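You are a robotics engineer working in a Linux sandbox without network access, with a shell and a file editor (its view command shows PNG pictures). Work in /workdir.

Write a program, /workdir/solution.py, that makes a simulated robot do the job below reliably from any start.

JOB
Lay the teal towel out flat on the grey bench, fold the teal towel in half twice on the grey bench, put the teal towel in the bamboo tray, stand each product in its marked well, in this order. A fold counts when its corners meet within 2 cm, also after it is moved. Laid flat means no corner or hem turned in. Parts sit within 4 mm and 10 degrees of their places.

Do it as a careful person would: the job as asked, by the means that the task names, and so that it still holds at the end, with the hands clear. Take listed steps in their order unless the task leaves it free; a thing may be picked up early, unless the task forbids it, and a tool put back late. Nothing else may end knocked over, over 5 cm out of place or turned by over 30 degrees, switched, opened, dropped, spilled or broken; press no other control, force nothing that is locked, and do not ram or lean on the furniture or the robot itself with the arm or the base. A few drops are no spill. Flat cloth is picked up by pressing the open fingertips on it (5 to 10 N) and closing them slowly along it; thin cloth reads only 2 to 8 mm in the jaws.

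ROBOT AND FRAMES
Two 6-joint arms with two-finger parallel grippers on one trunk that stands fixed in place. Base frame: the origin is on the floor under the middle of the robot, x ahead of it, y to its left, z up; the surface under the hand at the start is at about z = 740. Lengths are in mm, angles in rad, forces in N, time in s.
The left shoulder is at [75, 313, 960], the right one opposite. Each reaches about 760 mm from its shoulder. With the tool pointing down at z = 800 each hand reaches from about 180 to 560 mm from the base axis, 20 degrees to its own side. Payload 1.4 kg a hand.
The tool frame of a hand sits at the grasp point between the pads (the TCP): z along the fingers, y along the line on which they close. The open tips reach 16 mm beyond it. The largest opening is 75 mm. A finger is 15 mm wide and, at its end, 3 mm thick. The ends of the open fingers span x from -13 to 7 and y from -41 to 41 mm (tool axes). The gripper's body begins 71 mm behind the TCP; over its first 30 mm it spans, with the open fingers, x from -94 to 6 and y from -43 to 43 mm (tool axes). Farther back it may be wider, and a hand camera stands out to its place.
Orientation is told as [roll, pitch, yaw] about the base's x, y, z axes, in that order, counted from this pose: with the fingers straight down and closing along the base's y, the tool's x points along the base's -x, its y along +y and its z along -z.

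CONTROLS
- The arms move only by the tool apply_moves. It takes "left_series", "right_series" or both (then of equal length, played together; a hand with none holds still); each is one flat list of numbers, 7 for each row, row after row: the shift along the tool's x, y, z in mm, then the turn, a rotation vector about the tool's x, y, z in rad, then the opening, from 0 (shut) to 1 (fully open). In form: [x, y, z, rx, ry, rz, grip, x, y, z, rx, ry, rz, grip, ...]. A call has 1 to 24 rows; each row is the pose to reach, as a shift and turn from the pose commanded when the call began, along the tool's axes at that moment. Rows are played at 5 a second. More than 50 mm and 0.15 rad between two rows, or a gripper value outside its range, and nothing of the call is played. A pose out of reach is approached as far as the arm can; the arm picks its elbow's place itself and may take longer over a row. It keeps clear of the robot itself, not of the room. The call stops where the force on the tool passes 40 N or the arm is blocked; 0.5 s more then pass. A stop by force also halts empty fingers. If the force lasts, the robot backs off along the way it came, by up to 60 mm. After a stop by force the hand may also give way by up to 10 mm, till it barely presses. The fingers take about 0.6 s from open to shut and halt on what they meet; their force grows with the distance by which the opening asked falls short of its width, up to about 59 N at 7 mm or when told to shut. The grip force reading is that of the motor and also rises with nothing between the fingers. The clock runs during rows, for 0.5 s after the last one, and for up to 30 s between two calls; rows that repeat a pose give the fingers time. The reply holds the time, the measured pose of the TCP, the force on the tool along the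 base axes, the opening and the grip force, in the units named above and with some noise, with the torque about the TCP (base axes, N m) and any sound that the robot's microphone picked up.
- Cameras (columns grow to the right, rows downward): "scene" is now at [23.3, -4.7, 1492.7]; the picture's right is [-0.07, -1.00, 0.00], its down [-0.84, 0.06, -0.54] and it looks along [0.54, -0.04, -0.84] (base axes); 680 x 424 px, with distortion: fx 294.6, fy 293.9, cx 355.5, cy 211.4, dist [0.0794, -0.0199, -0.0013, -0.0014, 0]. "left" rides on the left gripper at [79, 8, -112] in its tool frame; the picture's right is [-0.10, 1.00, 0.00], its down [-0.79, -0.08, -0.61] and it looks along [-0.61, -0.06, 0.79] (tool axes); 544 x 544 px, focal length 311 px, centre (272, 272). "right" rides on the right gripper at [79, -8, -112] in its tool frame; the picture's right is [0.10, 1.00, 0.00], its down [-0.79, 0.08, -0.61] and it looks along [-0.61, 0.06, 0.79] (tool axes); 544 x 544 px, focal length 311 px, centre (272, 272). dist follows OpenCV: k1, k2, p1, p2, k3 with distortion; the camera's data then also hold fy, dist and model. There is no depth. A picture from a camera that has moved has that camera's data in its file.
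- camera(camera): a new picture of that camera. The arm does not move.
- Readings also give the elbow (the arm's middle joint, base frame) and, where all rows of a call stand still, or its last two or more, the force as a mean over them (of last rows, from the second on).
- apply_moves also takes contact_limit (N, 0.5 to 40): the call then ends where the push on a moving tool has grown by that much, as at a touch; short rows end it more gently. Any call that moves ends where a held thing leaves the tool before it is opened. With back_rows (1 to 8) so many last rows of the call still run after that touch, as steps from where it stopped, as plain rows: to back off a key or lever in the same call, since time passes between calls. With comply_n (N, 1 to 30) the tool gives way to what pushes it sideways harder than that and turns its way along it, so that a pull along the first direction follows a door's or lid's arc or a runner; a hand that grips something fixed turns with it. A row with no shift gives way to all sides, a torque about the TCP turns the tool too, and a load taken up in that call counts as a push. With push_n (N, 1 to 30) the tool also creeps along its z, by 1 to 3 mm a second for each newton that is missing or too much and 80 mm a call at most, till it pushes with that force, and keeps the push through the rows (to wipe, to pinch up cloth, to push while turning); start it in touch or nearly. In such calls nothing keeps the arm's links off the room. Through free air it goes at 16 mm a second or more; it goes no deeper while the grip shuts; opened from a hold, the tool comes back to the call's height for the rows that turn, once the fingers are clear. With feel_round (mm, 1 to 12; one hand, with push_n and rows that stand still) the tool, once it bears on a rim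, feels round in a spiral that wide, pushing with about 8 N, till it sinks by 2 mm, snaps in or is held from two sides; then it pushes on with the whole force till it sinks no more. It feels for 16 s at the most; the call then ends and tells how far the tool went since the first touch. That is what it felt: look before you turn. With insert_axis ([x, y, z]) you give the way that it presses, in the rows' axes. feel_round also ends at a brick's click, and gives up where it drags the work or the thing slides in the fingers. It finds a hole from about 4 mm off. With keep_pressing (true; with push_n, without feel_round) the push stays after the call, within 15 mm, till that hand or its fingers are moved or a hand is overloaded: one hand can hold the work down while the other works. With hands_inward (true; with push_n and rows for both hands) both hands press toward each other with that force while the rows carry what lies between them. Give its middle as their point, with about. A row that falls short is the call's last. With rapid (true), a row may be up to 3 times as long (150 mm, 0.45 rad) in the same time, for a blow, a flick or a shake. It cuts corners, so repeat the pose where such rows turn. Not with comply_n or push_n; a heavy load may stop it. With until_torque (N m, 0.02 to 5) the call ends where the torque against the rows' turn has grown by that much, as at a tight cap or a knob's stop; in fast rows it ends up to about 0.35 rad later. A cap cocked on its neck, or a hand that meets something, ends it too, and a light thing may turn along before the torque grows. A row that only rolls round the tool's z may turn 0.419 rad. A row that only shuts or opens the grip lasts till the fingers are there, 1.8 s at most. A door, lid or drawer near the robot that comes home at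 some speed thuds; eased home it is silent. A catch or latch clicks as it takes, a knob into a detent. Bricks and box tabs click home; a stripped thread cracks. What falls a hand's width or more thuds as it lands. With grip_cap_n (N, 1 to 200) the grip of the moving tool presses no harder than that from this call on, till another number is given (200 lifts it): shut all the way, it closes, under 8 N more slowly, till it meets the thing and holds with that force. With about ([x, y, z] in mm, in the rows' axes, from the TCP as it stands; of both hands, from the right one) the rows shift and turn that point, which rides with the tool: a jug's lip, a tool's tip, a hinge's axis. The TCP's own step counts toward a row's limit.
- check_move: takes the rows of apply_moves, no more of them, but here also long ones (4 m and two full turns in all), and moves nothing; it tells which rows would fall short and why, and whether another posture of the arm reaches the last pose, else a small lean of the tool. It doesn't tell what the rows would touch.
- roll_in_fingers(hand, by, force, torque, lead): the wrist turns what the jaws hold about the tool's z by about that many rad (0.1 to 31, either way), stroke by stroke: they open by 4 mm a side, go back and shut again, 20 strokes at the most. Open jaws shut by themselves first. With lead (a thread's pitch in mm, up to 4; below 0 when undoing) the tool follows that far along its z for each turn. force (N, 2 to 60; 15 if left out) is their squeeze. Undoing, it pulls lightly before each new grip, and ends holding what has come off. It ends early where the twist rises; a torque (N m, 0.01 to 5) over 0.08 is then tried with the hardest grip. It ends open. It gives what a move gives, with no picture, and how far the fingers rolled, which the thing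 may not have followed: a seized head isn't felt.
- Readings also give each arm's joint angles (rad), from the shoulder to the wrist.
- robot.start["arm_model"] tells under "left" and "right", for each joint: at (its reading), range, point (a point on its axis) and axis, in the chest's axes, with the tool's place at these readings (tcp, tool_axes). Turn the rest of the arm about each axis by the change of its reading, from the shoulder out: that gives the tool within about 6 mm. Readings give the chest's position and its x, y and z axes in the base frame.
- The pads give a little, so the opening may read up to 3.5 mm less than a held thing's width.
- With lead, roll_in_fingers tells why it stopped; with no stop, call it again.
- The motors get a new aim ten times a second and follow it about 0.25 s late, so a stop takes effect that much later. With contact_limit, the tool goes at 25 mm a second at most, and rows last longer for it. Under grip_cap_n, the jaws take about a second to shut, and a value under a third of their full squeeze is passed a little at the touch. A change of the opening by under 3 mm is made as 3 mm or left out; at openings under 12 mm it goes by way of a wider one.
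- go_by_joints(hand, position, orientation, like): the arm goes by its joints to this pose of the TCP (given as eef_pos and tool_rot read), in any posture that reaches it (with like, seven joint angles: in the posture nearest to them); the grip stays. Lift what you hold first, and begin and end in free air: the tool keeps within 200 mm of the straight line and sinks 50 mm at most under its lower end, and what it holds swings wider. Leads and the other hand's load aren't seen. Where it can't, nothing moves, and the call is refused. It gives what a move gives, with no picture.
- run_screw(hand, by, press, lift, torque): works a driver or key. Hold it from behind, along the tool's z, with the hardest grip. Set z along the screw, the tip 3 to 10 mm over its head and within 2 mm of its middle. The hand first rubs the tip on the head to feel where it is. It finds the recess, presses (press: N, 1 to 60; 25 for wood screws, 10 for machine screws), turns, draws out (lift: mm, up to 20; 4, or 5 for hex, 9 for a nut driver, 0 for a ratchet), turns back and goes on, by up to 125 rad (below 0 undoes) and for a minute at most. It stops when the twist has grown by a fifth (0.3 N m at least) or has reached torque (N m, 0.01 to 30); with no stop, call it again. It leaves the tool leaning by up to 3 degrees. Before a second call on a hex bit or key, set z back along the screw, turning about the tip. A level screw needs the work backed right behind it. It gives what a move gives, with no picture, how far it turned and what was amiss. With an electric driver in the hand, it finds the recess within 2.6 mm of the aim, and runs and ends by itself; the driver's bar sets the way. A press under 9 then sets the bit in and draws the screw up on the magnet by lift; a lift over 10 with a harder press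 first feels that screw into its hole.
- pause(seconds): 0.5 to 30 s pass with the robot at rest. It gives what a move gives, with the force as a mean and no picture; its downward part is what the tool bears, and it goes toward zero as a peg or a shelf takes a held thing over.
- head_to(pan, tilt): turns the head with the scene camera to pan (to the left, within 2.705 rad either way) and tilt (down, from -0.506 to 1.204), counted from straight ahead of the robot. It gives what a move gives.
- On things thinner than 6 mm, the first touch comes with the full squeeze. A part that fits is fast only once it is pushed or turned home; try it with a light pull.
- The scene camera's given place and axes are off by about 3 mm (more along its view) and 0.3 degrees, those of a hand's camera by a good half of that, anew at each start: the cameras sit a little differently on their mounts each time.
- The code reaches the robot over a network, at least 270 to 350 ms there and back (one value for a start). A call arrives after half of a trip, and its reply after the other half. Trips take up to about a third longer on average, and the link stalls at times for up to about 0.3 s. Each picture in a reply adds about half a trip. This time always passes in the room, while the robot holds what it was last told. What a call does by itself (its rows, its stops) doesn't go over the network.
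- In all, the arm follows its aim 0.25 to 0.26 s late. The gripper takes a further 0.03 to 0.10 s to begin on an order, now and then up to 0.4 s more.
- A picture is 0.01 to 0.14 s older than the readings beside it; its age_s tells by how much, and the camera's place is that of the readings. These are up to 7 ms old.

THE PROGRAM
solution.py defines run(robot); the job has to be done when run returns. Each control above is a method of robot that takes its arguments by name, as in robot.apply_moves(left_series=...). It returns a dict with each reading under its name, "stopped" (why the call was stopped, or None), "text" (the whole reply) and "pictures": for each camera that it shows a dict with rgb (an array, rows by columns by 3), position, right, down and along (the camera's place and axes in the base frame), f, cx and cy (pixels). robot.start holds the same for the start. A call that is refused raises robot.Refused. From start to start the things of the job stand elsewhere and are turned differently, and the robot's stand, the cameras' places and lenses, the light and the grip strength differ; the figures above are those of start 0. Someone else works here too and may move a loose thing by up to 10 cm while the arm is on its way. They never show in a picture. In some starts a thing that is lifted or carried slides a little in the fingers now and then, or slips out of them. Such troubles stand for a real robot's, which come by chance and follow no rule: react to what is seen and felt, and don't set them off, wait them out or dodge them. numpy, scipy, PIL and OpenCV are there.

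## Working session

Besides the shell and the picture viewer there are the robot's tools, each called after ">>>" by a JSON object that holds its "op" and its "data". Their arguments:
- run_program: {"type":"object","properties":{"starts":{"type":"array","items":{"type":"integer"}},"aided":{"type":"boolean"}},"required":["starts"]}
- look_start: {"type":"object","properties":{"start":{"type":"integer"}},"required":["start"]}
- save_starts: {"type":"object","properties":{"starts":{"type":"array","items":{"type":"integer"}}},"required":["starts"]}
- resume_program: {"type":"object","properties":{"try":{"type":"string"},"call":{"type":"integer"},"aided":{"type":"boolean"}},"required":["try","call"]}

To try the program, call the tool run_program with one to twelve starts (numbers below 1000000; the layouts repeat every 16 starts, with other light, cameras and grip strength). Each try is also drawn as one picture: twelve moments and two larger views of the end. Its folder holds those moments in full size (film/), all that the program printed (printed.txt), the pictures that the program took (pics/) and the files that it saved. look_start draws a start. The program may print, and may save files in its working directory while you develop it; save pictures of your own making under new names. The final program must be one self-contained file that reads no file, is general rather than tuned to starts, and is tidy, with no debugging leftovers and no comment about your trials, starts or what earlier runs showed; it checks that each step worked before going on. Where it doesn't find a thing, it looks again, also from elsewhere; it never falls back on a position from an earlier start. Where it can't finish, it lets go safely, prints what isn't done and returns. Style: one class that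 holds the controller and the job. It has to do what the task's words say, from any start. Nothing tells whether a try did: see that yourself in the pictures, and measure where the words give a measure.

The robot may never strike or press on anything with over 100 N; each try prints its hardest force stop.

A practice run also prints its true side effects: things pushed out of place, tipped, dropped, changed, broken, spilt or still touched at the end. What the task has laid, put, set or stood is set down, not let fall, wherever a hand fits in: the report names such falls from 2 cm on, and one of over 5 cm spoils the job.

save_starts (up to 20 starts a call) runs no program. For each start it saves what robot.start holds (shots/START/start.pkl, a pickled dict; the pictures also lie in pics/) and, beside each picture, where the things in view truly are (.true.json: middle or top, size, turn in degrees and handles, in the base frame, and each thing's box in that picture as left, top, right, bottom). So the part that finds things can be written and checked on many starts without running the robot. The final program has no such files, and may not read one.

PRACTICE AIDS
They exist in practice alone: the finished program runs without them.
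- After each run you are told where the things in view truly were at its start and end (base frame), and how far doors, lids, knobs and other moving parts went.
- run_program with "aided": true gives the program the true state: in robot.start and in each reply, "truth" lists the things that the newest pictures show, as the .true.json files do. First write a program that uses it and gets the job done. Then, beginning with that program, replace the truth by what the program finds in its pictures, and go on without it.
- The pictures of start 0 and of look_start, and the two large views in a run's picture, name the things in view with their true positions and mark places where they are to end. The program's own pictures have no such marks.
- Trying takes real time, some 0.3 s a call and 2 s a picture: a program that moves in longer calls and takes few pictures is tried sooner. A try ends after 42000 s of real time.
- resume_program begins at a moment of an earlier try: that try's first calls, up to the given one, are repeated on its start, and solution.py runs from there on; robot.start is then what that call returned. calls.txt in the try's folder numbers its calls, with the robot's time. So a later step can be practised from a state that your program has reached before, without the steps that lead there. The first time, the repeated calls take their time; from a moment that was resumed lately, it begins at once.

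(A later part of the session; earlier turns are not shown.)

```bash
cd /workdir && ls && wc -l src/* dev/* && cat src/a_head.py src/b_arm.py
```

```text
dev
pics
runs
shots
solution.py
src
start0
tmp
  185 src/a_head.py
  119 src/b_arm.py
  255 src/c_see.py
   49 src/d_towel.py
  103 src/e_cloth.py
   78 dev/base.py
  125 dev/base2.py
    9 dev/build.py
   65 dev/caddy.py
    9 dev/clear.py
   43 dev/dbg.py
   21 dev/e1.py
   16 dev/e2.py
   10 dev/e3.py
   11 dev/e4.py
   17 dev/e5.py
   15 dev/e6.py
   16 dev/e7.py
   20 dev/geo.py
   27 dev/grid.py
   29 dev/kin.py
   11 dev/lay.py
   19 dev/mont.py
   24 dev/off.py
   26 dev/x1.py
   22 dev/x2.py
 1324 total
"""Lay the towel flat, fold it twice, put it in the tray and stand the products in the caddy.

Lengths are in mm and angles in degrees, unless a name or comment says otherwise. A pose is a pair
(position, rotation matrix) in the base frame. The job thinks in true poses: the arms' joint offsets
are measured with the cameras first, and every command and reading is corrected for them.
"""
import cv2
import numpy as np
from scipy.ndimage import gaussian_filter1d, minimum_filter1d
from scipy.spatial.transform import Rotation

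HANDS = ("left", "right")
SIDE = {"left": 1, "right": -1}
UP = np.array([0.0, 0.0, 1.0])
TOOL_DOWN = np.diag([-1.0, 1.0, -1.0])
TIP = 16.0          # the fingertips reach this far beyond the TCP
OPEN = 75.0
BENCH = 740.0
CLOTH = 745.0       # the top of one layer of towel
SAFE = 890.0        # a TCP this high passes over the tallest product
DECK = (155, 865)   # the robot's own deck ends at this x and this z
TOWEL = 315.0
CADDY_TOP = 760.0
WOOD = np.array([0.80, 0.56, 0.31])  # colours are relative to the bench's grey

# Balls (x, y, z, radius) in the tool frame that cover the camera, the wrist and the gripper's body.
BALLS = np.array([[92, 0, -115, 20], [-44, 0, -166, 50], [-44, 0, -120, 45],
                  [0, 30, -85, 25], [0, -30, -85, 25], [-80, 30, -85, 25], [-80, -30, -85, 25]])

# Each product's well in the caddy's frame (x, y, radius) and the colour of the well's label.
WELLS = {
    "cleanser": (-64, 38.3, 17.2, (1.12, 1.06, 1.00)),
    "toner": (0, 38.3, 15.2, (0.95, 0.42, 0.52)),
    "serum": (64, 38.3, 13.2, (0.95, 0.40, 0.12)),
    "mask": (-64, -23.9, 22.2, (0.35, 0.75, 0.45)),
    "cream": (0, -23.9, 19.2, (0.60, 0.37, 0.72)),
    "eye gel": (64, -23.9, 10.7, (0.30, 0.45, 0.75)),
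}


# ------------------------------------------------------------------ geometry

def heading(angle):
    return np.array([np.cos(np.radians(angle)), np.sin(np.radians(angle)), 0.0])


def bearing(v):
    return np.degrees(np.arctan2(v[1], v[0]))


def unit(v):
    return v / np.maximum(np.linalg.norm(v, axis=-1, keepdims=True), 1e-9)


def at_height(p, z):
    return np.array([p[0], p[1], z], float)


def turn(vector):
    return Rotation.from_rotvec(vector).as_matrix()


def rotvec(R):
    return Rotation.from_matrix(R).as_rotvec()


def wrapped(angle):
    return (angle + 180) % 360 - 180


def facing(yaw=0.0, tilt=0.0, roll=0.0):
    """A tool orientation. With a positive tilt the fingers point towards yaw, away from the camera."""
    return Rotation.from_euler("ZYX", [yaw, -tilt, roll], degrees=True).as_matrix() @ TOOL_DOWN


def leaning(R, towards, angle):
    """R with the fingers swung by angle towards a bearing."""
    return turn(np.radians(angle) * heading(towards - 90)) @ R


def by_tips(p, R):
    """The pose that puts the middle of the fingertips at p."""
    return np.asarray(p, float) - TIP * R[:, 2], R


def arm_base(hand):
    return np.array([60.0, 300.0 * SIDE[hand], 960.0])


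def arm_joints(hand, p, R):
    """A point on each joint's axis, the axes, the share of each of the arm's ten errors (six offsets and
    four gains) in each joint's angle, and the angle that is left to the nearest joint limit."""
    base = arm_base(hand)
    wrist = p - 166.5 * R[:, 2] - 44.3 * R[:, 0]
    out = heading(bearing(wrist - base))
    across = np.cross(UP, out)
    pitch = np.arctan2(R[:, 2] @ out, R[2, 2]) % (2 * np.pi)
    link = out * np.sin(pitch) + UP * np.cos(pitch)
    shoulder, knuckle = base + 20 * out, wrist - 73.8 * link
    span = knuckle - shoulder
    bend = np.arccos(np.clip((span @ span - 264 ** 2 - 252.2 ** 2) / (2 * 264 * 252.2), -1, 1))
    lift = np.arctan2(span @ out, span[2]) - np.arctan2(252.2 * np.sin(bend), 264 + 252.2 * np.cos(bend))
    elbow = shoulder + 264 * (out * np.sin(lift) + UP * np.cos(lift))
    normal = np.cross(across, link)
    roll = np.arctan2(R[:, 0] @ np.cross(R[:, 2], normal), R[:, 0] @ normal)
    spare = min(1.536 - abs(pitch - lift - bend - 0.24), 2.06 - abs(roll), 2.8 - bend,
                (510 - np.linalg.norm(span)) / 150)
    gains = np.eye(6, 4) * [np.arctan2(out[1], out[0]), lift - 0.6, bend - 1.5, pitch - lift - bend - 0.8]
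    return (np.array([base, shoulder, elbow, knuckle, wrist, wrist]),
            np.array([UP, across, across, across, -normal, R[:, 2]]), np.c_[np.eye(6), gains], np.degrees(spare))


def project(view, points):
    """Pixels of points; points behind the camera land far outside the picture."""
    x, y, z = np.moveaxis((np.asarray(points, float) - view["eye"]) @ view["axes"], -1, 0)
    x, y = (np.where(z > 10, v / np.maximum(z, 10), 9).clip(-2, 2) for v in (x, y))
    k1, k2, p1, p2 = view["dist"][:4]
    r = x * x + y * y
    s = 1 + k1 * r + k2 * r * np.minimum(r, 2.5)
    return np.stack([x * s + 2 * p1 * x * y + p2 * (r + 2 * x * x),
                     y * s + 2 * p2 * x * y + p1 * (r + 2 * y * y)], -1) * view["focal"] + view["centre"]


def locate(view, pixels, z):
    """The points at height z that show at these pixels."""
    aim = (np.asarray(pixels, float) - view["centre"]) / view["focal"]
    ray = aim.copy()
    for _ in range(8):
        points = view["eye"] + 100 * np.concatenate([ray, np.ones_like(ray[..., :1])], -1) @ view["axes"].T
        ray += aim - (project(view, points) - view["centre"]) / view["focal"]
    rays = points - view["eye"]
    return view["eye"] + rays * ((z - view["eye"][2]) / np.minimum(rays[..., 2], -1e-6))[..., None]


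def sample(image, pixels, outside=0):
    """Image values at an array of pixels with two leading dimensions."""
    return cv2.remap(image, pixels.astype("f4"), None, cv2.INTER_LINEAR, borderValue=(outside,) * 3)


def ground(x0, x1, y0, y1, z, step):
    """A level grid of points: its columns run along x and its rows along y."""
    x, y = np.meshgrid(np.arange(x0, x1, step), np.arange(y0, y1, step))
    return np.dstack([x, y, np.full(x.shape, z)]).astype(float)


def placed(pose, points):
    """Points of a thing's own frame in the base frame; its pose is (x, y, yaw)."""
    return np.asarray(points, float) @ turn(np.radians(pose[2]) * UP).T + at_height(pose, 0)


# ------------------------------------------------------------------ edge models
# An edge model is a list of (candidates, normal, contrast, coarse). Of the candidate points the one that lies
# outermost in a picture makes the edge; contrast weighs the colour step that is met going along the normal.

def box_edges(half, profile, contrast, spacing, margin, coarse=True, centre=(0, 0), sides=(0, 90, 180, 270)):
    edges = []
    for angle in sides:
        normal, along = heading(angle), heading(angle + 90)
        reach, length = abs(normal[:2] @ half), abs(along[:2] @ half) - margin
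        for t in np.linspace(-length, length, max(3, int(2 * length / spacing))):
            points = [at_height(centre, z) + (reach + out) * normal + t * along for out, z in profile]
            edges.append(((points * 3)[:3], normal, contrast, coarse))
    return edges


def caddy_edges():
    edges = box_edges((100, 65), [(0, BENCH), (0, CADDY_TOP)], (-0.6, 0, 1), 8, 6)
    for x, y, radius, colour in WELLS.values():
        for normal in map(heading, range(0, 360, 12)):
            edges.append(([(x, y, CADDY_TOP) + radius * normal] * 3, normal, (1, 0.7, 0.3), False))
        edges += box_edges((25.2, 5.8), [(0, CADDY_TOP)], unit(WOOD - colour), 6, 3, False, (x, label_row(y)))
    return edges


def label_row(well_y):
    return 13.8 if well_y > 0 else -54.9


EDGES = {name: [np.array(column) for column in zip(*edges)] for name, edges in {
    "bench": box_edges((425, 596), [(0, BENCH)], (-0.3, -0.3, -0.3), 12, 15),
    "tray": box_edges((120, 120), [(0, BENCH), (0, BENCH + 20), (-2, BENCH + 22)], (-0.6, 0, 1), 8, 16),
    "caddy": caddy_edges(),
}.items()}
FURNITURE = list(EDGES)


class Unfinished(Exception):
    """A step of the job can't be completed."""


class Job:
    """The controller of the two arms and the job that it does."""

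    def __init__(self, robot):
        self.robot = robot
        self.reading = robot.start
        self.errors = {hand: np.zeros(10) for hand in HANDS}  # of the joints' readings, see arm_joints
        self.mounts = {camera: np.zeros(6) for camera in HANDS + ("scene",)}
        self.sent = {hand: self.read_pose(hand) for hand in HANDS}  # the commanded poses, in the readings' terms
        self.opening = {hand: OPEN for hand in HANDS}
        self.things = {}    # name: (x, y, yaw)
        self.products = {}  # name: (foot, axis), as last seen
        self.lane = 0.0     # y of the middle of the free strip of bench in front of the robot

    # -------------------------------------------------------------- poses

    def read_pose(self, hand):
        angles = self.reading[hand + "_tool_rot"]
        return np.array(self.reading[hand + "_eef_pos"]), Rotation.from_euler("xyz", angles).as_matrix() @ TOOL_DOWN

    def true_pose(self, hand, p, R):
        """Where the tool truly is when it reads as (p, R)."""
        pivots, axes, shares, _ = arm_joints(hand, p, R)
        for pivot, swing in zip(pivots[::-1], turn(axes * (shares @ self.errors[hand])[:, None])[::-1]):
            p, R = pivot + swing @ (p - pivot), swing @ R
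        return p, R

    def as_read(self, hand, p, R):
        """How the tool reads when it truly is at (p, R)."""
        read_p, read_R = p, R
        for _ in range(4):
            true_p, true_R = self.true_pose(hand, read_p, read_R)
            read_p, read_R = read_p + p - true_p, turn(rotvec(R @ true_R.T @ read_R))
        return read_p, read_R

    def pose(self, hand):
        return self.true_pose(hand, *self.read_pose(hand))

    def aim(self, hand, shift=(0, 0, 0)):
        """The commanded pose, shifted."""
        p, R = self.true_pose(hand, *self.sent[hand])
        return p + shift, R

    def tips(self, hand):
        p, R = self.pose(hand)
        return p + TIP * R[:, 2]

    def gap(self, hand):
        return self.reading[hand + "_finger_gap"]

    def room(self, hand, p, R):
        """How well a pose keeps clear of the joint limits, the robot's deck and the bench; below zero it doesn't."""
        balls, radii = BALLS[:, :3] @ R.T + p, BALLS[:, 3]
        deck = np.maximum(balls[:, 0] - DECK[0], balls[:, 2] - DECK[1]) - radii
        return min(arm_joints(hand, *self.as_read(hand, p, R))[3], deck.min() / 2, (balls[:, 2] - radii - BENCH).min())

    # -------------------------------------------------------------- moving

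    def play(self, rows, **options):
        """Play each hand's rows of (position, rotation, opening in mm). Tells whether they all ran."""
        for first in range(0, len(next(iter(rows.values()))), 24):
            series = {}
            for hand, own in rows.items():
                origin, frame = self.sent[hand]
                numbers = series[hand + "_series"] = []
                for p, R, self.opening[hand] in own[first:first + 24]:
                    p, R = self.sent[hand] = self.as_read(hand, p, R)
                    numbers += np.r_[(p - origin) @ frame, rotvec(frame.T @ R), self.opening[hand] / OPEN].tolist()
            self.reading = self.robot.apply_moves(**series, **options)
            ran = not self.reading["stopped"] and "out of reach" not in self.reading["text"]
            if not ran or "push_n" in options:
                self.sent.update({hand: self.read_pose(hand) for hand in rows})
            if not ran:
                return False
        return True

    def move(self, paths, step=40, opening=None, rest=1, **options):
        """Move the hands together, each through its list of poses, in rows of at most step mm."""
        rows = {hand: [self.aim(hand)] for hand in paths}
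        for poses in zip(*paths.values()):
            legs = {hand: (*rows[hand][-1], p - rows[hand][-1][0], rotvec(R @ rows[hand][-1][1].T))
                    for hand, (p, R) in zip(paths, poses)}
            count = 1 + int(max(max(np.linalg.norm(shift) / step, np.linalg.norm(swing) / 0.13)
                                for _, _, shift, swing in legs.values()))
            for hand, (p, R, shift, swing) in legs.items():
                rows[hand] += [(p + shift * i / count, turn(swing * i / count) @ R) for i in range(1, count + 1)]
        return self.play({hand: [(*pose, self.opening[hand] if opening is None else opening)
                                 for pose in own[1:] + own[-1:] * rest] for hand, own in rows.items()}, **options)

    def shift(self, hands, by, **options):
        return self.move({hand: [self.aim(hand, by)] for hand in hands}, **options)

    def travel(self, poses, **options):
        """Take the hands to these poses by a way that passes over everything on the bench."""
        paths = {}
        for hand, (p, R) in poses.items():
            start, start_R = self.aim(hand)
            middle = at_height((start + p) / 2, max(SAFE, (start[2] + p[2]) / 2))
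            middle_R = turn(rotvec(R @ start_R.T) / 2) @ start_R
            if self.room(hand, middle, middle_R) < 0:
                middle_R = self.easy(hand, middle)[1]
            paths[hand] = [(at_height(start, max(start[2], SAFE)), start_R), (middle, middle_R),
                           (at_height(p, max(p[2], SAFE)), R), (p, R)]
        return self.move(paths, **options)

    def easy(self, hand, p):
        """A comfortable pose at p."""
        out = p - arm_base(hand)
        return np.asarray(p, float), facing(bearing(out), np.clip((np.hypot(*out[:2]) - 380) / 5, 0, 60))

    def park(self, hands=HANDS):
        """Move the hands out of the scene camera's view of the bench."""
        self.travel({hand: (np.array([260, 470 * SIDE[hand], 960]), facing()) for hand in hands}, step=46)
```

```bash
cd /workdir && cat src/c_see.py
```

```text
    # -------------------------------------------------------------- pictures

    def look(self, camera):
        """A new picture, white-balanced on the bench, with the camera's true place."""
        picture = self.robot.camera(camera=camera)["pictures"][camera]
        view = {
            "camera": camera,
            "given": (np.array(picture["position"], float),
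                      np.array([picture[axis] for axis in ("right", "down", "along")], float).T),
            "focal": np.array([picture["f"], picture.get("fy", picture["f"])]),
            "centre": np.array([picture["cx"], picture["cy"]]) - 0.5,
            "dist": picture.get("dist", [0] * 5),
            "slack": np.zeros(6),
        }
        rgb = np.asarray(picture["rgb"], "f4")
        clear = np.ones(rgb.shape[:2], "u1")
        if camera in HANDS:
            view["read"] = self.read_pose(camera)
        self.aim_camera(view)
        for hand in HANDS:
            for part in self.arm_parts(hand, hand == camera):
                if hand == camera or ((part - view["eye"]) @ view["axes"][:, 2]).min() > 20:
                    cv2.fillConvexPoly(clear, cv2.convexHull(project(view, part).astype("i4")), 0)
        view["clear"] = clear.astype("f4")
        pixels = project(view, ground(200, 900, -500, 500, BENCH, 8))
        colours = sample(rgb, pixels)[sample(view["clear"], pixels) > 0.99]
        if len(colours) < 20:
            colours = rgb.reshape(-1, 3)
        darkest = colours.min(1)
        view["rgb"] = rgb / np.median(colours[darkest >= 0.8 * np.percentile(darkest, 95)], 0).clip(20)
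        return view

    def arm_parts(self, hand, own_view):
        """Points whose convex hulls cover the arm; for its own camera only the gripper."""
        p, R = self.pose(hand)
        half = self.gap(hand) / 2
        parts = [[(x, y, z) for x in (12, -96) for y in (-46, 46) for z in (-66, -130)]]
        for side in (-1, 1):
            parts.append([(x, side * (half + y), 17) for x in (6, -8) for y in (-2, 4)]
                         + [(x, side * (half + y), z) for x in (12, -82) for y in (-2, 27) for z in (-48, -72)])
        parts = [np.array(part) @ R.T + p for part in parts]
        if not own_view:
            joints = [*arm_joints(hand, p, R)[0][1:5], R @ [-44, 0, -110] + p]
            links = [(*pair, 48) for pair in zip(joints, joints[1:])] + [(joints[3], R @ [92, 0, -115] + p, 24)]
            ball = unit(np.indices((3, 3, 3)).reshape(3, -1).T - 1.0)
            parts += [np.r_[a + radius * ball, b + radius * ball] for a, b, radius in links]
        return parts

    def aim_camera(self, view):
        """Set the view's eye and axes from its given place and the calibration, and for a hand its true pose."""
        eye, axes = view["given"]
        camera = view["camera"]
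        mount = self.mounts[camera]
        if camera in HANDS:
            p, R = view["read"]
            true_p, true_R = self.true_pose(camera, p, R)
            eye, axes = true_p + true_R @ R.T @ (eye - p), true_R @ R.T @ axes
        view["eye"] = eye + axes @ mount[:3] + view["slack"][:3]
        view["axes"] = turn(view["slack"][3:]) @ axes @ turn(mount[3:])
        if camera in HANDS:
            swing = turn(view["slack"][3:])
            view["tool"] = eye + view["slack"][:3] + swing @ (true_p - eye), swing @ true_R

    # -------------------------------------------------------------- fitting edge models to pictures

    def match_edges(self, view, name, span):
        """Search span pixels to each side of a thing's expected edges; gives points, pixels and directions."""
        candidates, normals, contrast, coarse = EDGES[name]
        if view["camera"] == "scene":
            span = min(span, 4)
        pose = self.things[name]
        candidates, normals = placed(pose, candidates), placed((0, 0, pose[2]), normals)
        spots = project(view, candidates)
        along = project(view, candidates[:, 0] + 0.1 * np.cross(UP, normals)) - spots[:, 0]
        across = unit(along[:, ::-1] * [1, -1])
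        across *= np.sign(((project(view, candidates[:, 0] + 0.1 * normals) - spots[:, 0]) * across).sum(1))[:, None]
        rows = np.arange(len(spots))
        outermost = (spots * across[:, None]).sum(2).argmax(1)
        points, spots = candidates[rows, outermost], spots[rows, outermost]

        step = max(0.5, span / 20)
        offsets = np.arange(-span - 3 * step, span + 3.1 * step, step)
        pixels = spots[:, None] + offsets[:, None] * across[:, None]
        level = (sample(cv2.GaussianBlur(view["rgb"] ** 2, (0, 0), 1.4 * step), pixels) * contrast[:, None]).sum(2)
        clear = sample(view["clear"], pixels) > 0.99
        rise = (level[:, 4:] - level[:, :-4]) * (clear[:, 4:] & clear[:, :-4])
        offsets = offsets[2:-2]
        before, peak, after = rise[:, :-2], rise[:, 1:-1], rise[:, 2:]
        strong = (peak >= before) & (peak > after) & (peak > 0.05) & (before > 0) & (after > 0)
        best = (strong * np.minimum(peak, 0.3) * (1 - 0.5 * (offsets[1:-1] / span) ** 2)).argmax(1)
        before, peak, after = before[rows, best], peak[rows, best], after[rows, best]
        shift = offsets[best + 1] + step / 2 * (before - after) / np.minimum(before - 2 * peak + after, -1e-6)
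        visible = clear[:, len(offsets) // 2 + 2] & (coarse | (span <= 8))
        if name == "bench" and view["camera"] == "scene":
            visible &= normals[:, 0] > -0.5  # the robot's own deck hides the near edge
        found = visible & strong[rows, best]
        return points[found], (spots + shift[:, None] * across)[found], across[found], visible.sum()

    def fit(self, views, names, spans, calibrate=(), still=False, slack=1.0):
        """Fit the named things' edges to the views, by moving the things (unless they are still), each view's
        camera within its slack, and the cameras to calibrate. Gives each view's share of edges that match."""
        hands = [hand for hand in HANDS if hand in calibrate]
        blocks = {name: (self.things[name], np.array([30, 30, 10]) * (1e-5 if still else 1)) for name in names}
        for i, view in enumerate(views):
            blocks[i] = view["slack"], slack * np.repeat([1, 0.003], 3)
        for camera in calibrate:
            blocks["mount", camera] = self.mounts[camera], np.repeat([1.2, 0.002] if camera in HANDS else [2, 0.003], 3)
        for hand in hands:
            blocks["joints", hand] = self.errors[hand], [0.02, 0.05, 0.06, 0.07, 0.04, 0.04] + [0.015] * 4
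        ends = np.cumsum([len(values) for values, _ in blocks.values()])
        columns = {key: slice(end - len(blocks[key][0]), end) for key, end in zip(blocks, ends)}
        prior = np.diag(1 / np.concatenate([sigma for _, sigma in blocks.values()]) ** 2)
        for hand in hands:  # the joints' errors mostly cancel out at the fingertips
            p = np.array([400, 300 * SIDE[hand], 780])
            pivots, axes, shares, _ = arm_joints(hand, p, facing())
            shift = np.cross(axes, p - pivots).T @ shares / 5
            prior[columns["joints", hand], columns["joints", hand]] += shift.T @ shift
        counts = np.zeros((len(views), len(names), 2))
        for span in spans:
            matches = {(i, name): self.match_edges(view, name, span) for i, view in enumerate(views) for name in names}
            for _ in range(3):
                system = prior.copy()
                slope = prior @ np.concatenate([values * (key not in names) for key, (values, _) in blocks.items()])
                steps = {name: self.things[name].copy() for name in names}
                for (i, name), (points, pixels, across, visible) in matches.items():
                    error, rows = self.edge_errors(views[i], i, name, points, pixels, across, calibrate)
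                    jacobian = np.zeros((len(error), len(prior)))
                    for key, part in rows.items():
                        jacobian[:, columns[key]] = part
                    weight = (1 + (error / (0.3 * span)) ** 2) ** -2 / (0.6 * span) ** 2
                    system += jacobian.T @ (jacobian * weight[:, None])
                    slope += jacobian.T @ (weight * error)
                    counts[i, names.index(name)] = (abs(error) < 1).sum(), visible
                change = np.linalg.solve(system, -slope)
                for key, (values, _) in blocks.items():
                    values += change[columns[key]]
                for view in views:
                    self.aim_camera(view)
                for (i, name), (points, *rest) in matches.items():
                    own = placed((0, 0, -steps[name][2]), points - at_height(steps[name], 0))
                    matches[i, name] = placed(self.things[name], own), *rest
        return counts[..., 0].sum(1) / np.maximum(counts[..., 1].sum(1), 40)

    def lock_on(self, view, names):
        """A first guess at an arm's errors: of several tries, the one whose edges fit its picture best."""
        hand, best = view["camera"], (-1, None)
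        for pitch in np.radians([0, -3, 3]):
            for side in np.radians([0, -2.5, 2.5]):
                self.errors[hand][:] = np.r_[-0.45 * side, 0.7 * pitch, -0.9 * pitch, 1.2 * pitch, side, np.zeros(5)]
                self.mounts[hand][:] = view["slack"][:] = 0
                self.aim_camera(view)
                share = self.fit([view], names, (24, 14, 8, 5, 3), [hand], still=True)[0]
                if share > best[0]:
                    best = share, self.errors[hand].copy()
        self.errors[hand][:] = best[1]
        self.mounts[hand][:] = view["slack"][:] = 0
        self.aim_camera(view)
        return best[0]

    def edge_errors(self, view, index, name, points, pixels, across, calibrate):
        """How far the points lie from their edges, in pixels, and how that changes with each block of unknowns."""
        error, *nudged = (((project(view, points + d) - pixels) * across).sum(1)
                          for d in np.vstack([np.zeros(3), 0.01 * np.eye(3)]))
        push = (np.array(nudged) - error).T / 0.01
        twist = np.cross(points - view["eye"], push)
        spin = np.radians(np.cross(points - at_height(self.things[name], 0), push)[:, 2])
        rows = {name: np.c_[push[:, :2], spin], index: -np.c_[push, twist]}
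        camera = view["camera"]
        if camera in calibrate:
            rows["mount", camera] = -np.c_[push @ view["axes"], twist @ view["axes"]]
            if camera in HANDS:
                pivots, axes, shares, _ = arm_joints(camera, *view["read"])
                rows["joints", camera] = -(np.cross(points[:, None] - pivots, push[:, None]) * axes).sum(2) @ shares
        return error, rows

    # -------------------------------------------------------------- finding the furniture

    def find_bench(self, view):
        """The bench's pose, from its far edge and its two side edges."""
        grid = ground(450, 1400, -1000, 1000, BENCH, 4)
        grey = sample(view["rgb"], project(view, grid)).min(2) > 0.5
        grey = cv2.morphologyEx(grey.astype("u1"), cv2.MORPH_OPEN, np.ones((9, 9)))
        outline = max(cv2.findContours(grey, cv2.RETR_EXTERNAL, cv2.CHAIN_APPROX_NONE)[0], key=cv2.contourArea)[:, 0]
        outline = grid[outline[:, 1], outline[:, 0]]
        best = (0, None)
        for yaw in np.arange(-20, 20.5, 0.5):
            x, y, _ = placed((0, 0, -yaw), outline).T
            xs, ys = np.arange(400, 800, 4), np.arange(-300, 300, 4)
            far = (abs(x - 425 - xs[:, None]) < 8).sum(1)
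            sides = (abs(abs(y - ys[:, None]) - 595) < 8).sum(1)
            if far.max() + sides.max() > best[0]:
                centre = placed((0, 0, yaw), [xs[far.argmax()], ys[sides.argmax()], 0])
                best = far.max() + sides.max(), np.array([centre[0], centre[1], yaw])
        return best[1]

    def find_wooden(self, view, name):
        """The pose of the tray or the caddy that fits a level view of the bench best, and how well it fits."""
        scale = 0.4

        def detail(rgb):
            log = np.log(rgb.astype("f4") + 0.06)
            layers = np.dstack([log.mean(2), 1.5 * (log[..., 0] - log[..., 1]), 1.5 * (log[..., 2] - log[..., 1])])
            wide = 12 if name == "caddy" else 30
            return cv2.GaussianBlur(layers, (0, 0), 2 * scale) - cv2.GaussianBlur(layers, (0, 0), wide * scale)

        grid = ground(100, 1000, -750, 650, CADDY_TOP, 1 / scale)
        level = detail(sample(view["rgb"], project(view, grid), 0.8))
        size = 270 if name == "caddy" else 370
        patch = ground(-size / 2, size / 2, -size / 2, size / 2, 0, 1 / scale)
        best = (0, None)
        for yaw in range(0, 360 if name == "caddy" else 90, 5):
            x, y, _ = np.moveaxis(placed((0, 0, -yaw), patch), -1, 0)
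            model = np.full(patch.shape, 0.9)
            model[(abs(x) < 100) & (abs(y) < 65) if name == "caddy" else np.maximum(abs(x), abs(y)) < 120] = WOOD
            for well_x, well_y, radius, colour in WELLS.values() if name == "caddy" else ():
                model[np.hypot(x - well_x, y - well_y) < radius] = WOOD / 2
                model[(abs(x - well_x) < 25.5) & (abs(y - label_row(well_y)) < 6)] = colour
            _, score, _, (column, row) = cv2.minMaxLoc(cv2.matchTemplate(level, detail(model), cv2.TM_CCORR_NORMED))
            if score > best[0]:
                best = score, np.array([*(grid[row, column, :2] + size / 2), yaw], float)
        return best[1], best[0]

    # -------------------------------------------------------------- calibrating

    def viewpoint(self, hand, target, distance, yaw=0, tilt=20, roll=0):
        """A pose from which the hand's camera sees the target clear of the fingers; yaw counts from the arm."""
        R = facing(bearing(target - arm_base(hand)) + yaw, tilt, roll)
        return target - R @ (distance * np.array([-0.22, 0, 0.975]) + [79, 8 * SIDE[hand], -112]), R

    def survey(self):
        """Find the bench, the tray and the caddy in the scene camera's picture."""
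        view = self.look("scene")
        self.things.setdefault("bench", self.find_bench(view))
        for name in ("tray", "caddy"):
            self.things[name], score = self.find_wooden(view, name)
            if score < 0.3:
                raise Unfinished(f"the {name} isn't to be seen")
        self.fit([view], FURNITURE, (4, 4, 2))
        return view

    def calibrate(self):
        """Measure both arms' errors and the cameras' mounts from a few pictures of the furniture."""
        self.park()
        views = [self.survey()]
        targets = {"left": at_height(self.things["caddy"], 760), "right": at_height(self.things["tray"], 760)}
        angles = {"left": [(340, 0, 35, 0), (280, -60, 20, 30), (280, 60, 20, -30)],
                  "right": [(330, 0, 10, 0), (300, 80, 10, -20), (320, -40, 20, 20)]}
        for i in range(3):
            self.travel({hand: self.viewpoint(hand, targets[hand], *angles[hand][i]) for hand in HANDS})
            for hand in HANDS:
                views.append(self.look(hand))
                if i == 0:
                    self.lock_on(views[-1], FURNITURE)
        return self.fit(views, FURNITURE, (14, 8, 5, 3, 2, 2), HANDS + ("scene",))
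```

```bash
cd /workdir && cat src/d_towel.py src/e_cloth.py dev/build.py dev/dbg.py dev/x1.py dev/grid.py dev/clear.py
```

```text
    # -------------------------------------------------------------- seeing the towel

    def towel_outline(self, view, z=CLOTH - 1):
        """The towel's outline at height z, anticlockwise in steps of 1 mm, and which of it is in plain view."""
        light = cv2.GaussianBlur(view["rgb"], (0, 0), 0.7) ** 2
        grid = ground(160, 900, -680, 520, z, 1.0)
        pixels = project(view, grid)
        red, green, blue = np.moveaxis(sample(light, pixels), -1, 0)
        clear = sample(view["clear"], pixels) > 0.99
        teal = (green > 1.75 * red + 0.01) & (blue > 0.53 * green) & (blue < 1.4 * green) & clear
        teal = cv2.morphologyEx(teal.astype("u1"), cv2.MORPH_OPEN, np.ones((3, 3)))
        outlines = cv2.findContours(teal, cv2.RETR_EXTERNAL, cv2.CHAIN_APPROX_NONE)[0]
        if not outlines or max(map(cv2.contourArea, outlines)) < 400:
            return None, None
        cells = max(outlines, key=cv2.contourArea)[::-1, 0]
        plain = cv2.erode(clear.astype("u1"), np.ones((7, 7)))[cells[:, 1], cells[:, 0]]
        points = gaussian_filter1d(grid[cells[:, 1], cells[:, 0]], 1.5, axis=0, mode="wrap")
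        run = np.r_[0, np.linalg.norm(np.diff(points, axis=0), axis=1).cumsum()]
        steps = np.arange(0, run[-1])
        return np.array([np.interp(steps, run, column) for column in points.T]).T, np.interp(steps, run, plain) > 0.5

    def towel_corners(self, view, z=CLOTH - 1):
        """The outline's corners as (point, inward bearing, merit), the most like a free corner of the towel first."""
        outline, plain = self.towel_outline(view, z)
        if outline is None:
            return []
        ahead, behind = (unit(np.roll(outline, n, 0) - outline) for n in (-18, 18))
        bend = np.degrees(np.arctan2(np.cross(ahead, behind)[:, 2], (ahead * behind).sum(1))) % 360
        corners = []
        for i in np.flatnonzero((bend == minimum_filter1d(bend, 25, mode="wrap")) & (bend < 140)):
            sides, lengths = [], []
            for way in (1, -1):
                index = (i + way * np.arange(5, 70)) % len(outline)
                seen = outline[index[:np.r_[plain[index], False].argmin()]]
                if len(seen) >= 10:
                    middle = seen[:20].mean(0)
                    along = np.linalg.svd(seen[:20] - middle)[2][0]
                    along *= np.sign(along @ (middle - outline[i]))
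                    sides.append((middle, along))
                    lengths.append(np.r_[abs(np.cross(along, seen - middle)[:, 2]) < 3, False].argmin())
            if len(sides) == 2:
                (a, u), (b, v) = sides
                angle = (bearing(v) - bearing(u)) % 360
                point = a + u * np.cross(b - a, v)[2] / np.cross(u, v)[2] if 30 < angle < 150 else outline[i]
                blunt = np.linalg.norm(outline - point, axis=1).min()
                merit = min(lengths) / 2 - 0.7 * max(0, abs(angle - 90) - 8) - 5 * max(0, blunt - 3)
                corners.append((point if blunt < 8 else outline[i], bearing(u) + angle / 2, merit))
        return sorted(corners, key=lambda corner: -corner[2])

    # -------------------------------------------------------------- handling the towel

    def find_lane(self, view):
        """The middle of the free strip of bench between the tray and the goods."""
        grid = ground(200, 520, -500, 450, BENCH + 8, 2)
        pixels = project(view, grid)
        red, green, blue = np.moveaxis(sample(view["rgb"], pixels), -1, 0)
        taken = (red > 1.5 * blue + 0.1) & (sample(view["clear"], pixels) > 0.99)
        ys = np.r_[-500, grid[taken.sum(1) > 2, 0, 1], 450]
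        widest = (np.diff(ys) * (ys[:-1] < self.things["bench"][1]) * (ys[1:] > self.things["bench"][1])).argmax()
        return np.clip(-20, ys[widest] + 185, ys[widest + 1] - 185) if np.diff(ys)[widest] > 370 \
            else ys[widest:widest + 2].mean()

    def pinch_pose(self, hand, point, yaws):
        """The tool's orientation, of these yaws, for a pinch at a point, and its merit; below zero it won't do."""
        options = [(min(self.room(hand, *by_tips(point + lift * UP, facing(yaw, tilt))) for lift in (-10, 70))
                    - 2, yaw, tilt) for yaw in yaws for tilt in (0, 10, -10, 20, -20, 30, -30, 40)]
        room, yaw, tilt = max(options, key=lambda o: min(o[0], 8) - abs(o[2]) / 10 - 3 * yaws.index(o[1]))
        return facing(yaw, tilt), room

    def press(self, spots, opening, depth=14):
        """Set the fingertips down on the cloth, each hand at its (point, rotation), and press with some 8 N."""
        self.move({hand: [by_tips(p + 14 * UP, R)] for hand, (p, R) in spots.items()}, opening=opening)
        self.move({hand: [by_tips(p + at_height(p - self.tips(hand), -depth), R)] for hand, (p, R) in spots.items()},
                  step=8)

    def pinch(self, spots, opening, depth=14):
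        """Press the open fingers on the cloth and close them slowly along it. Gives the hands that hold cloth."""
        self.press(spots, opening, depth)
        gaps = [*np.linspace(opening, 13, 10)[1:], 0, 0]
        self.play({hand: [(*self.aim(hand, (0, 0, -0.6 * (i % 2))), gap) for i, gap in enumerate(gaps)]
                   for hand in spots})
        return [hand for hand in spots if self.holds(hand)]

    def holds(self, hand):
        return self.opening[hand] == 0 and self.gap(hand) > 1.2

    def set_opening(self, hands, opening):
        self.play({hand: [(*self.aim(hand), opening)] for hand in hands})

    def rise(self, hands, by=50):
        """Lift the hands, also where a first call ends because the fingers turn out to be empty."""
        tops = {hand: [(self.pose(hand)[0] + by * UP, self.aim(hand)[1])] for hand in hands}
        return self.move(tops, step=25, rest=0) or self.move(tops, step=25, rest=0)

    def take_corner(self, hand, corner):
        """Pinch a corner of the towel, seen as (point, inward bearing, merit), and lift it a little."""
        point, inward, _ = corner
        for attempt, (inset, opening) in enumerate(((24, 42), (33, 50), (40, 62), (48, 75))):
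            R, room = self.pinch_pose(hand, point + inset * heading(inward), [inward, inward + 180])
            if room < 0:
                return False
            hover = {hand: by_tips(point + inset * heading(inward) + 75 * UP, R)}
            if attempt:
                self.move({hand: [hover[hand]]}, opening=OPEN)
            else:
                self.travel(hover, opening=OPEN)
            near = [c for c in self.towel_corners(self.look(hand))
                    if np.linalg.norm(c[0] - point) < 25 and abs(wrapped(c[1] - inward)) < 30]
            if not near:
                return False
            point, inward, _ = near[0]
            spot = point + inset * heading(inward)
            self.pinch({hand: (spot, self.pinch_pose(hand, spot, [inward, inward + 180])[0])}, opening)
            self.rise([hand], 45)
            if self.holds(hand):
                return True
        return False

    def spread(self):
        """Take the towel by two corners, let it hang and lay it down again."""
        corners = self.towel_corners(self.look("scene"))
        if not self.take_corner("right", corners[0]):
            return False
        self.move({"right": [self.easy("right", (300, self.lane - 110, 860)),
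                             (np.array([300, self.lane - 175, 810]), facing(60, 25))]}, step=30)
        corners = self.towel_corners(self.look("scene"))
        if not self.take_corner("left", min(corners, key=lambda c: c[0][0] / 10 - c[2])):
            return False

        half = min(128, np.linalg.norm(self.tips("left") - self.tips("right")) / 2 - 3)

        def hem(x, z, yaw, reach):
            return {hand: by_tips((x, self.lane + half * SIDE[hand], z),
                                  leaning(leaning(facing(-yaw * SIDE[hand]), -90 * SIDE[hand], 20), 0, reach))
                    for hand in HANDS}

        if not (self.carry([hem(330, 880, 50, 10), hem(450, 1025, 50, 25), hem(525, 1045, 50, 38)], step=30)
                and self.carry([hem(425, 885, 50, 20), hem(305, 775, 55, 5), hem(255, 757, 60, 0), hem(226, 753, 60, -5)], step=20)):
            self.set_opening(HANDS, 45)
            self.rise(HANDS, 60)
            self.park()
            return False
        self.shift(HANDS, (0, 0, -12))
        self.set_opening(HANDS, 45)
        self.rise(HANDS, 60)
        self.park()
        return True

    def carry(self, stations, **options):
        """Move through stations, each a pose for every hand."""
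        return self.move({hand: [station[hand] for station in stations] for hand in stations[0]}, **options)

"build.py EXPERIMENT [RUN MARK] -> solution.py"
import sys,glob,pickle
src=''.join(open(f).read() for f in sorted(glob.glob('/workdir/src/*.py')))
if len(sys.argv)>1:
    st=None
    if len(sys.argv)>2:
        st=pickle.load(open(f'/workdir/runs/{sys.argv[2]}/states.pkl','rb'))[sys.argv[3]]; print('resume at',st[0])
    src+=f'\nSTATE={st!r}\n'+open('/workdir/dev/dbg.py').read()+open(f'/workdir/dev/{sys.argv[1]}.py').read()
compile(src,'s','exec'); open('/workdir/solution.py','w').write(src)

import pickle, time, traceback
np.set_printoptions(suppress=True,linewidth=220,precision=1)
class Spy:
    def __init__(s,robot): s.r=robot; s.start=robot.start; s.Refused=robot.Refused; s.log=[]; s.n=0; s.truth={}; s.job=None; s.out=open('out.txt','w'); s.states={}; s.t0=time.time()
    def p(s,*a): print(*a,file=s.out,flush=True)
    def __getattr__(s,name):
        def f(**k):
            import sys
            fr=sys._getframe(1); where=[]
            while fr and len(where)<7: where.append(fr.f_code.co_name); fr=fr.f_back
            where=[w for w in where if w not in('play','move','f','run','main','<module>','<dictcomp>','<listcomp>')][:3]
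            r=getattr(s.r,name)(**k); s.n+=1; j=s.job
            s.log.append((name,k,r,j and pickle.dumps((j.errors,j.mounts,j.things,j.products)),where,s.n))
            for t in r.get('truth',[]): s.truth[t['name']]=t
            if name=='camera':
                t={t['name']:t for t in r.get('truth',[])}.get('teal towel')
                s.p(s.n,'cam',k['camera'],'/'.join(where),*([np.array(t['own_corners']).astype(int).tolist(),t['top_z'],t['lies_open']] if t and SHOW_TOWEL else []))
            if name=='apply_moves' and j:
                old=j.reading; j.reading=r
                x=[l for l in r['text'].split('\n') if l and not l.startswith(('left_','right_','clock','chest','head','left joints','right joints'))]
                for h in HANDS:
                    if h+'_series' in k:
                        p,R=j.pose(h); q,Q=j.aim(h)
                        s.p(s.n,r['clock'],'/'.join(where),h[0],'tips',j.tips(h),'err',p-q,np.degrees(rotvec(R@Q.T)),'F',r[h+'_contact_force'],'gap',r[h+'_finger_gap'])
                if x: s.p('     >>',x)
                j.reading=old
            return r
        return f
    def mark(s,tag):
        j=s.job; s.states[tag]=(s.n,pickle.dumps({k:v for k,v in j.__dict__.items() if k!='robot'})); s.p('==== MARK',tag,s.n,j.reading.get('clock'),round(time.time()-s.t0))
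    def save(s):
        pickle.dump((s.start,s.log),open('log.pkl','wb')); pickle.dump(s.states,open('states.pkl','wb'))
SHOW_TOWEL=True
def run(robot):
    spy=Spy(robot)
    if STATE:
        j=Job.__new__(Job); j.__dict__.update(pickle.loads(STATE[1])); j.robot=spy; spy.n=STATE[0]
    else: j=Job(spy)
    spy.job=j
    try: main(j,spy)
    except Exception as e: print('EXC',repr(e)[:150]); spy.p(traceback.format_exc())
    spy.save()
def main(j,s):
    s.p('cal',j.calibrate().round(2).tolist(),j.things); j.park(); j.lane=j.find_lane(j.look('scene')); s.p('lane',j.lane); s.mark('cal')
    ok=j.spread(); v=j.look('scene'); s.mark('spread'); t=s.truth['teal towel']; print(ok,round(j.lane),t['own_corners'],t['lies_open'])
    if not ok: return
    rng=np.random.default_rng(int(abs(j.things['caddy'][0])*1000))
    for k in range(9):
        if s.truth['teal towel']['lies_open']<.85: break
        c=np.array(s.truth['teal towel']['own_corners']); gap=[36,44,52,62,75][k%5]; depth=int(rng.choice([9,14,19])); inset=int(rng.choice([6,12,22])); f=rng.uniform(.35,.6)
        spots={}
        for h in HANDS:
            a,b=sorted(sorted(c,key=lambda q:-q[1]*SIDE[h])[:2],key=lambda q:q[0]); yaw=bearing(b-a)-90*SIDE[h]
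            spots[h]=at_height(a+(b-a)*f+inset*heading(yaw),744),facing(yaw)
        if k>4:
            gap,inset=[(42,24),(50,33),(50,26),(34,20),(42,18)][rng.integers(5)]
            for h in HANDS:
                a,b=sorted(sorted(c,key=lambda q:-q[1]*SIDE[h])[:2],key=lambda q:q[0]); yaw=bearing(b-a)-45*SIDE[h]
                spots[h]=at_height(a+inset*heading(yaw),744),facing(yaw,4)
        if k==0: j.travel({h:by_tips(p+60*UP,R) for h,(p,R) in spots.items()})
        else: j.move({h:[by_tips(p+40*UP,R)] for h,(p,R) in spots.items()})
        j.press(spots,gap,depth); F={h:j.reading[h+'_contact_force'][2] for h in HANDS}; d={h:(j.pose(h)[0]-j.aim(h)[0])[2] for h in HANDS}
        gaps=[*np.linspace(gap,13,10)[1:],0,0]
        j.play({h:[(*j.aim(h,(0,0,-.6*(i%2))),g) for i,g in enumerate(gaps)] for h in spots})
        for h in HANDS: s.p('PINCH','edge' if k<5 else 'corner',h,gap,depth,inset,'F',F[h],round(d[h],1),'roll',round(np.degrees(j.pose(h)[1][2,1]),1),'gap',j.gap(h))
        j.play({h:[(*j.aim(h,(0,0,-.6*(i%2))),g) for i,g in enumerate([gap/2,gap])] for h in spots})
        j.rise(HANDS,40); j.look('scene')
    j.park(); j.look('scene')
"grid.py RUN what[,what] : rectified scene pictures of all starts of a run; what = index into the scene views"
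exec(open('/workdir/dev/off.py').read())
def load(d):
    st,log=pickle.load(open(d+'/log.pkl','rb')); f=Fake(st); j=Job(Fake(next(q[2] for q in log if 'left_eef_pos' in q[2]))); j.robot=f
    if 'left_eef_pos' in st: j.reading=st
    return j,f,log
def views(d,cams=('scene','left','right'),sel=None):
    j,f,log=load(d); V=[]
    for n,k,r,state,where,i in log:
        if 'left_eef_pos' in r: j.reading=r
        if n=='camera' and k['camera'] in cams and (sel is None or sel(i,where)):
            j.errors,j.mounts,j.things,j.products=pickle.loads(state); f.nxt=r; v=j.look(k['camera']); v.update(n=i,where=where,truth={t['name']:t for t in r.get('truth',[])},reading=j.reading,state=state); V.append(v)
    return j,V
def level(v,box=(160,620,-290,170),lane=0,k=1.):
    g=ground(box[0],box[1],box[2]+lane,box[3]+lane,744,k); im=(sample(v['rgb'],project(v,g))[...,::-1]*190).clip(0,255).astype('u1'); im=np.rot90(im.transpose(1,0,2),2).copy()
    px=lambda q:(int(im.shape[1]-1-(q[1]-g[0,0,1])/k),int(im.shape[0]-1-(q[0]-g[0,0,0])/k))
    for q in v['truth'].get('teal towel',{}).get('own_corners',[]): cv2.circle(im,px(q),3,(0,0,255),-1)
    return im,px
if __name__=='__main__':
    ims=[]; idx=[int(a) for a in sys.argv[2].split(',')]
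    for d in sorted(glob.glob(f'/workdir/runs/{sys.argv[1]}*')):
        j,V=views(d,('scene',))
        for i in idx:
            if -len(V)<=i<len(V):
                v=V[i]; t=v['truth'].get('teal towel'); y=t['centre'][1]+60 if t else 0; im,_=level(v,lane=y)
                cv2.putText(im,f"{d.split('start')[1]} #{v['n']} {t and t['lies_open']}",(4,22),0,.8,(0,0,0),2); ims.append(im)
    sheet(ims,int(sys.argv[3]) if len(sys.argv)>3 else 4,S=int(sys.argv[4]) if len(sys.argv)>4 else 300)
exec(open('/workdir/dev/off.py').read())
def balls(h,p,R):
    P,A,_,_=arm_joints(h,p,R)
    T=np.array([[92,0,-115,20],[-85,28,-78,17],[-85,-28,-78,17],[-44,0,-100,42],[-44,0,-140,35],[0,0,0,12]])
    return np.r_[np.c_[T[:,:3]@R.T+p,T[:,3]],[[*(P[4]+A[4]*72),40],[*(P[4]+A[4]*30),38],[*P[3],45],[*(.7*P[3]+.3*P[2]),40]]]
def apart(st):
    a,b=(balls(h,*st[h]) for h in HANDS); return (np.linalg.norm(a[:,None,:3]-b[:,:3],axis=-1)-a[:,3,None]-b[:,3]).min()
st=pickle.load(open('/workdir/shots/0/start.pkl','rb')); J=Job(Fake(st))
def rep(st): return '[%3.0f %3.0f |%3.0f]'%(*[J.room(h,*st[h]) for h in HANDS],apart(st))
```

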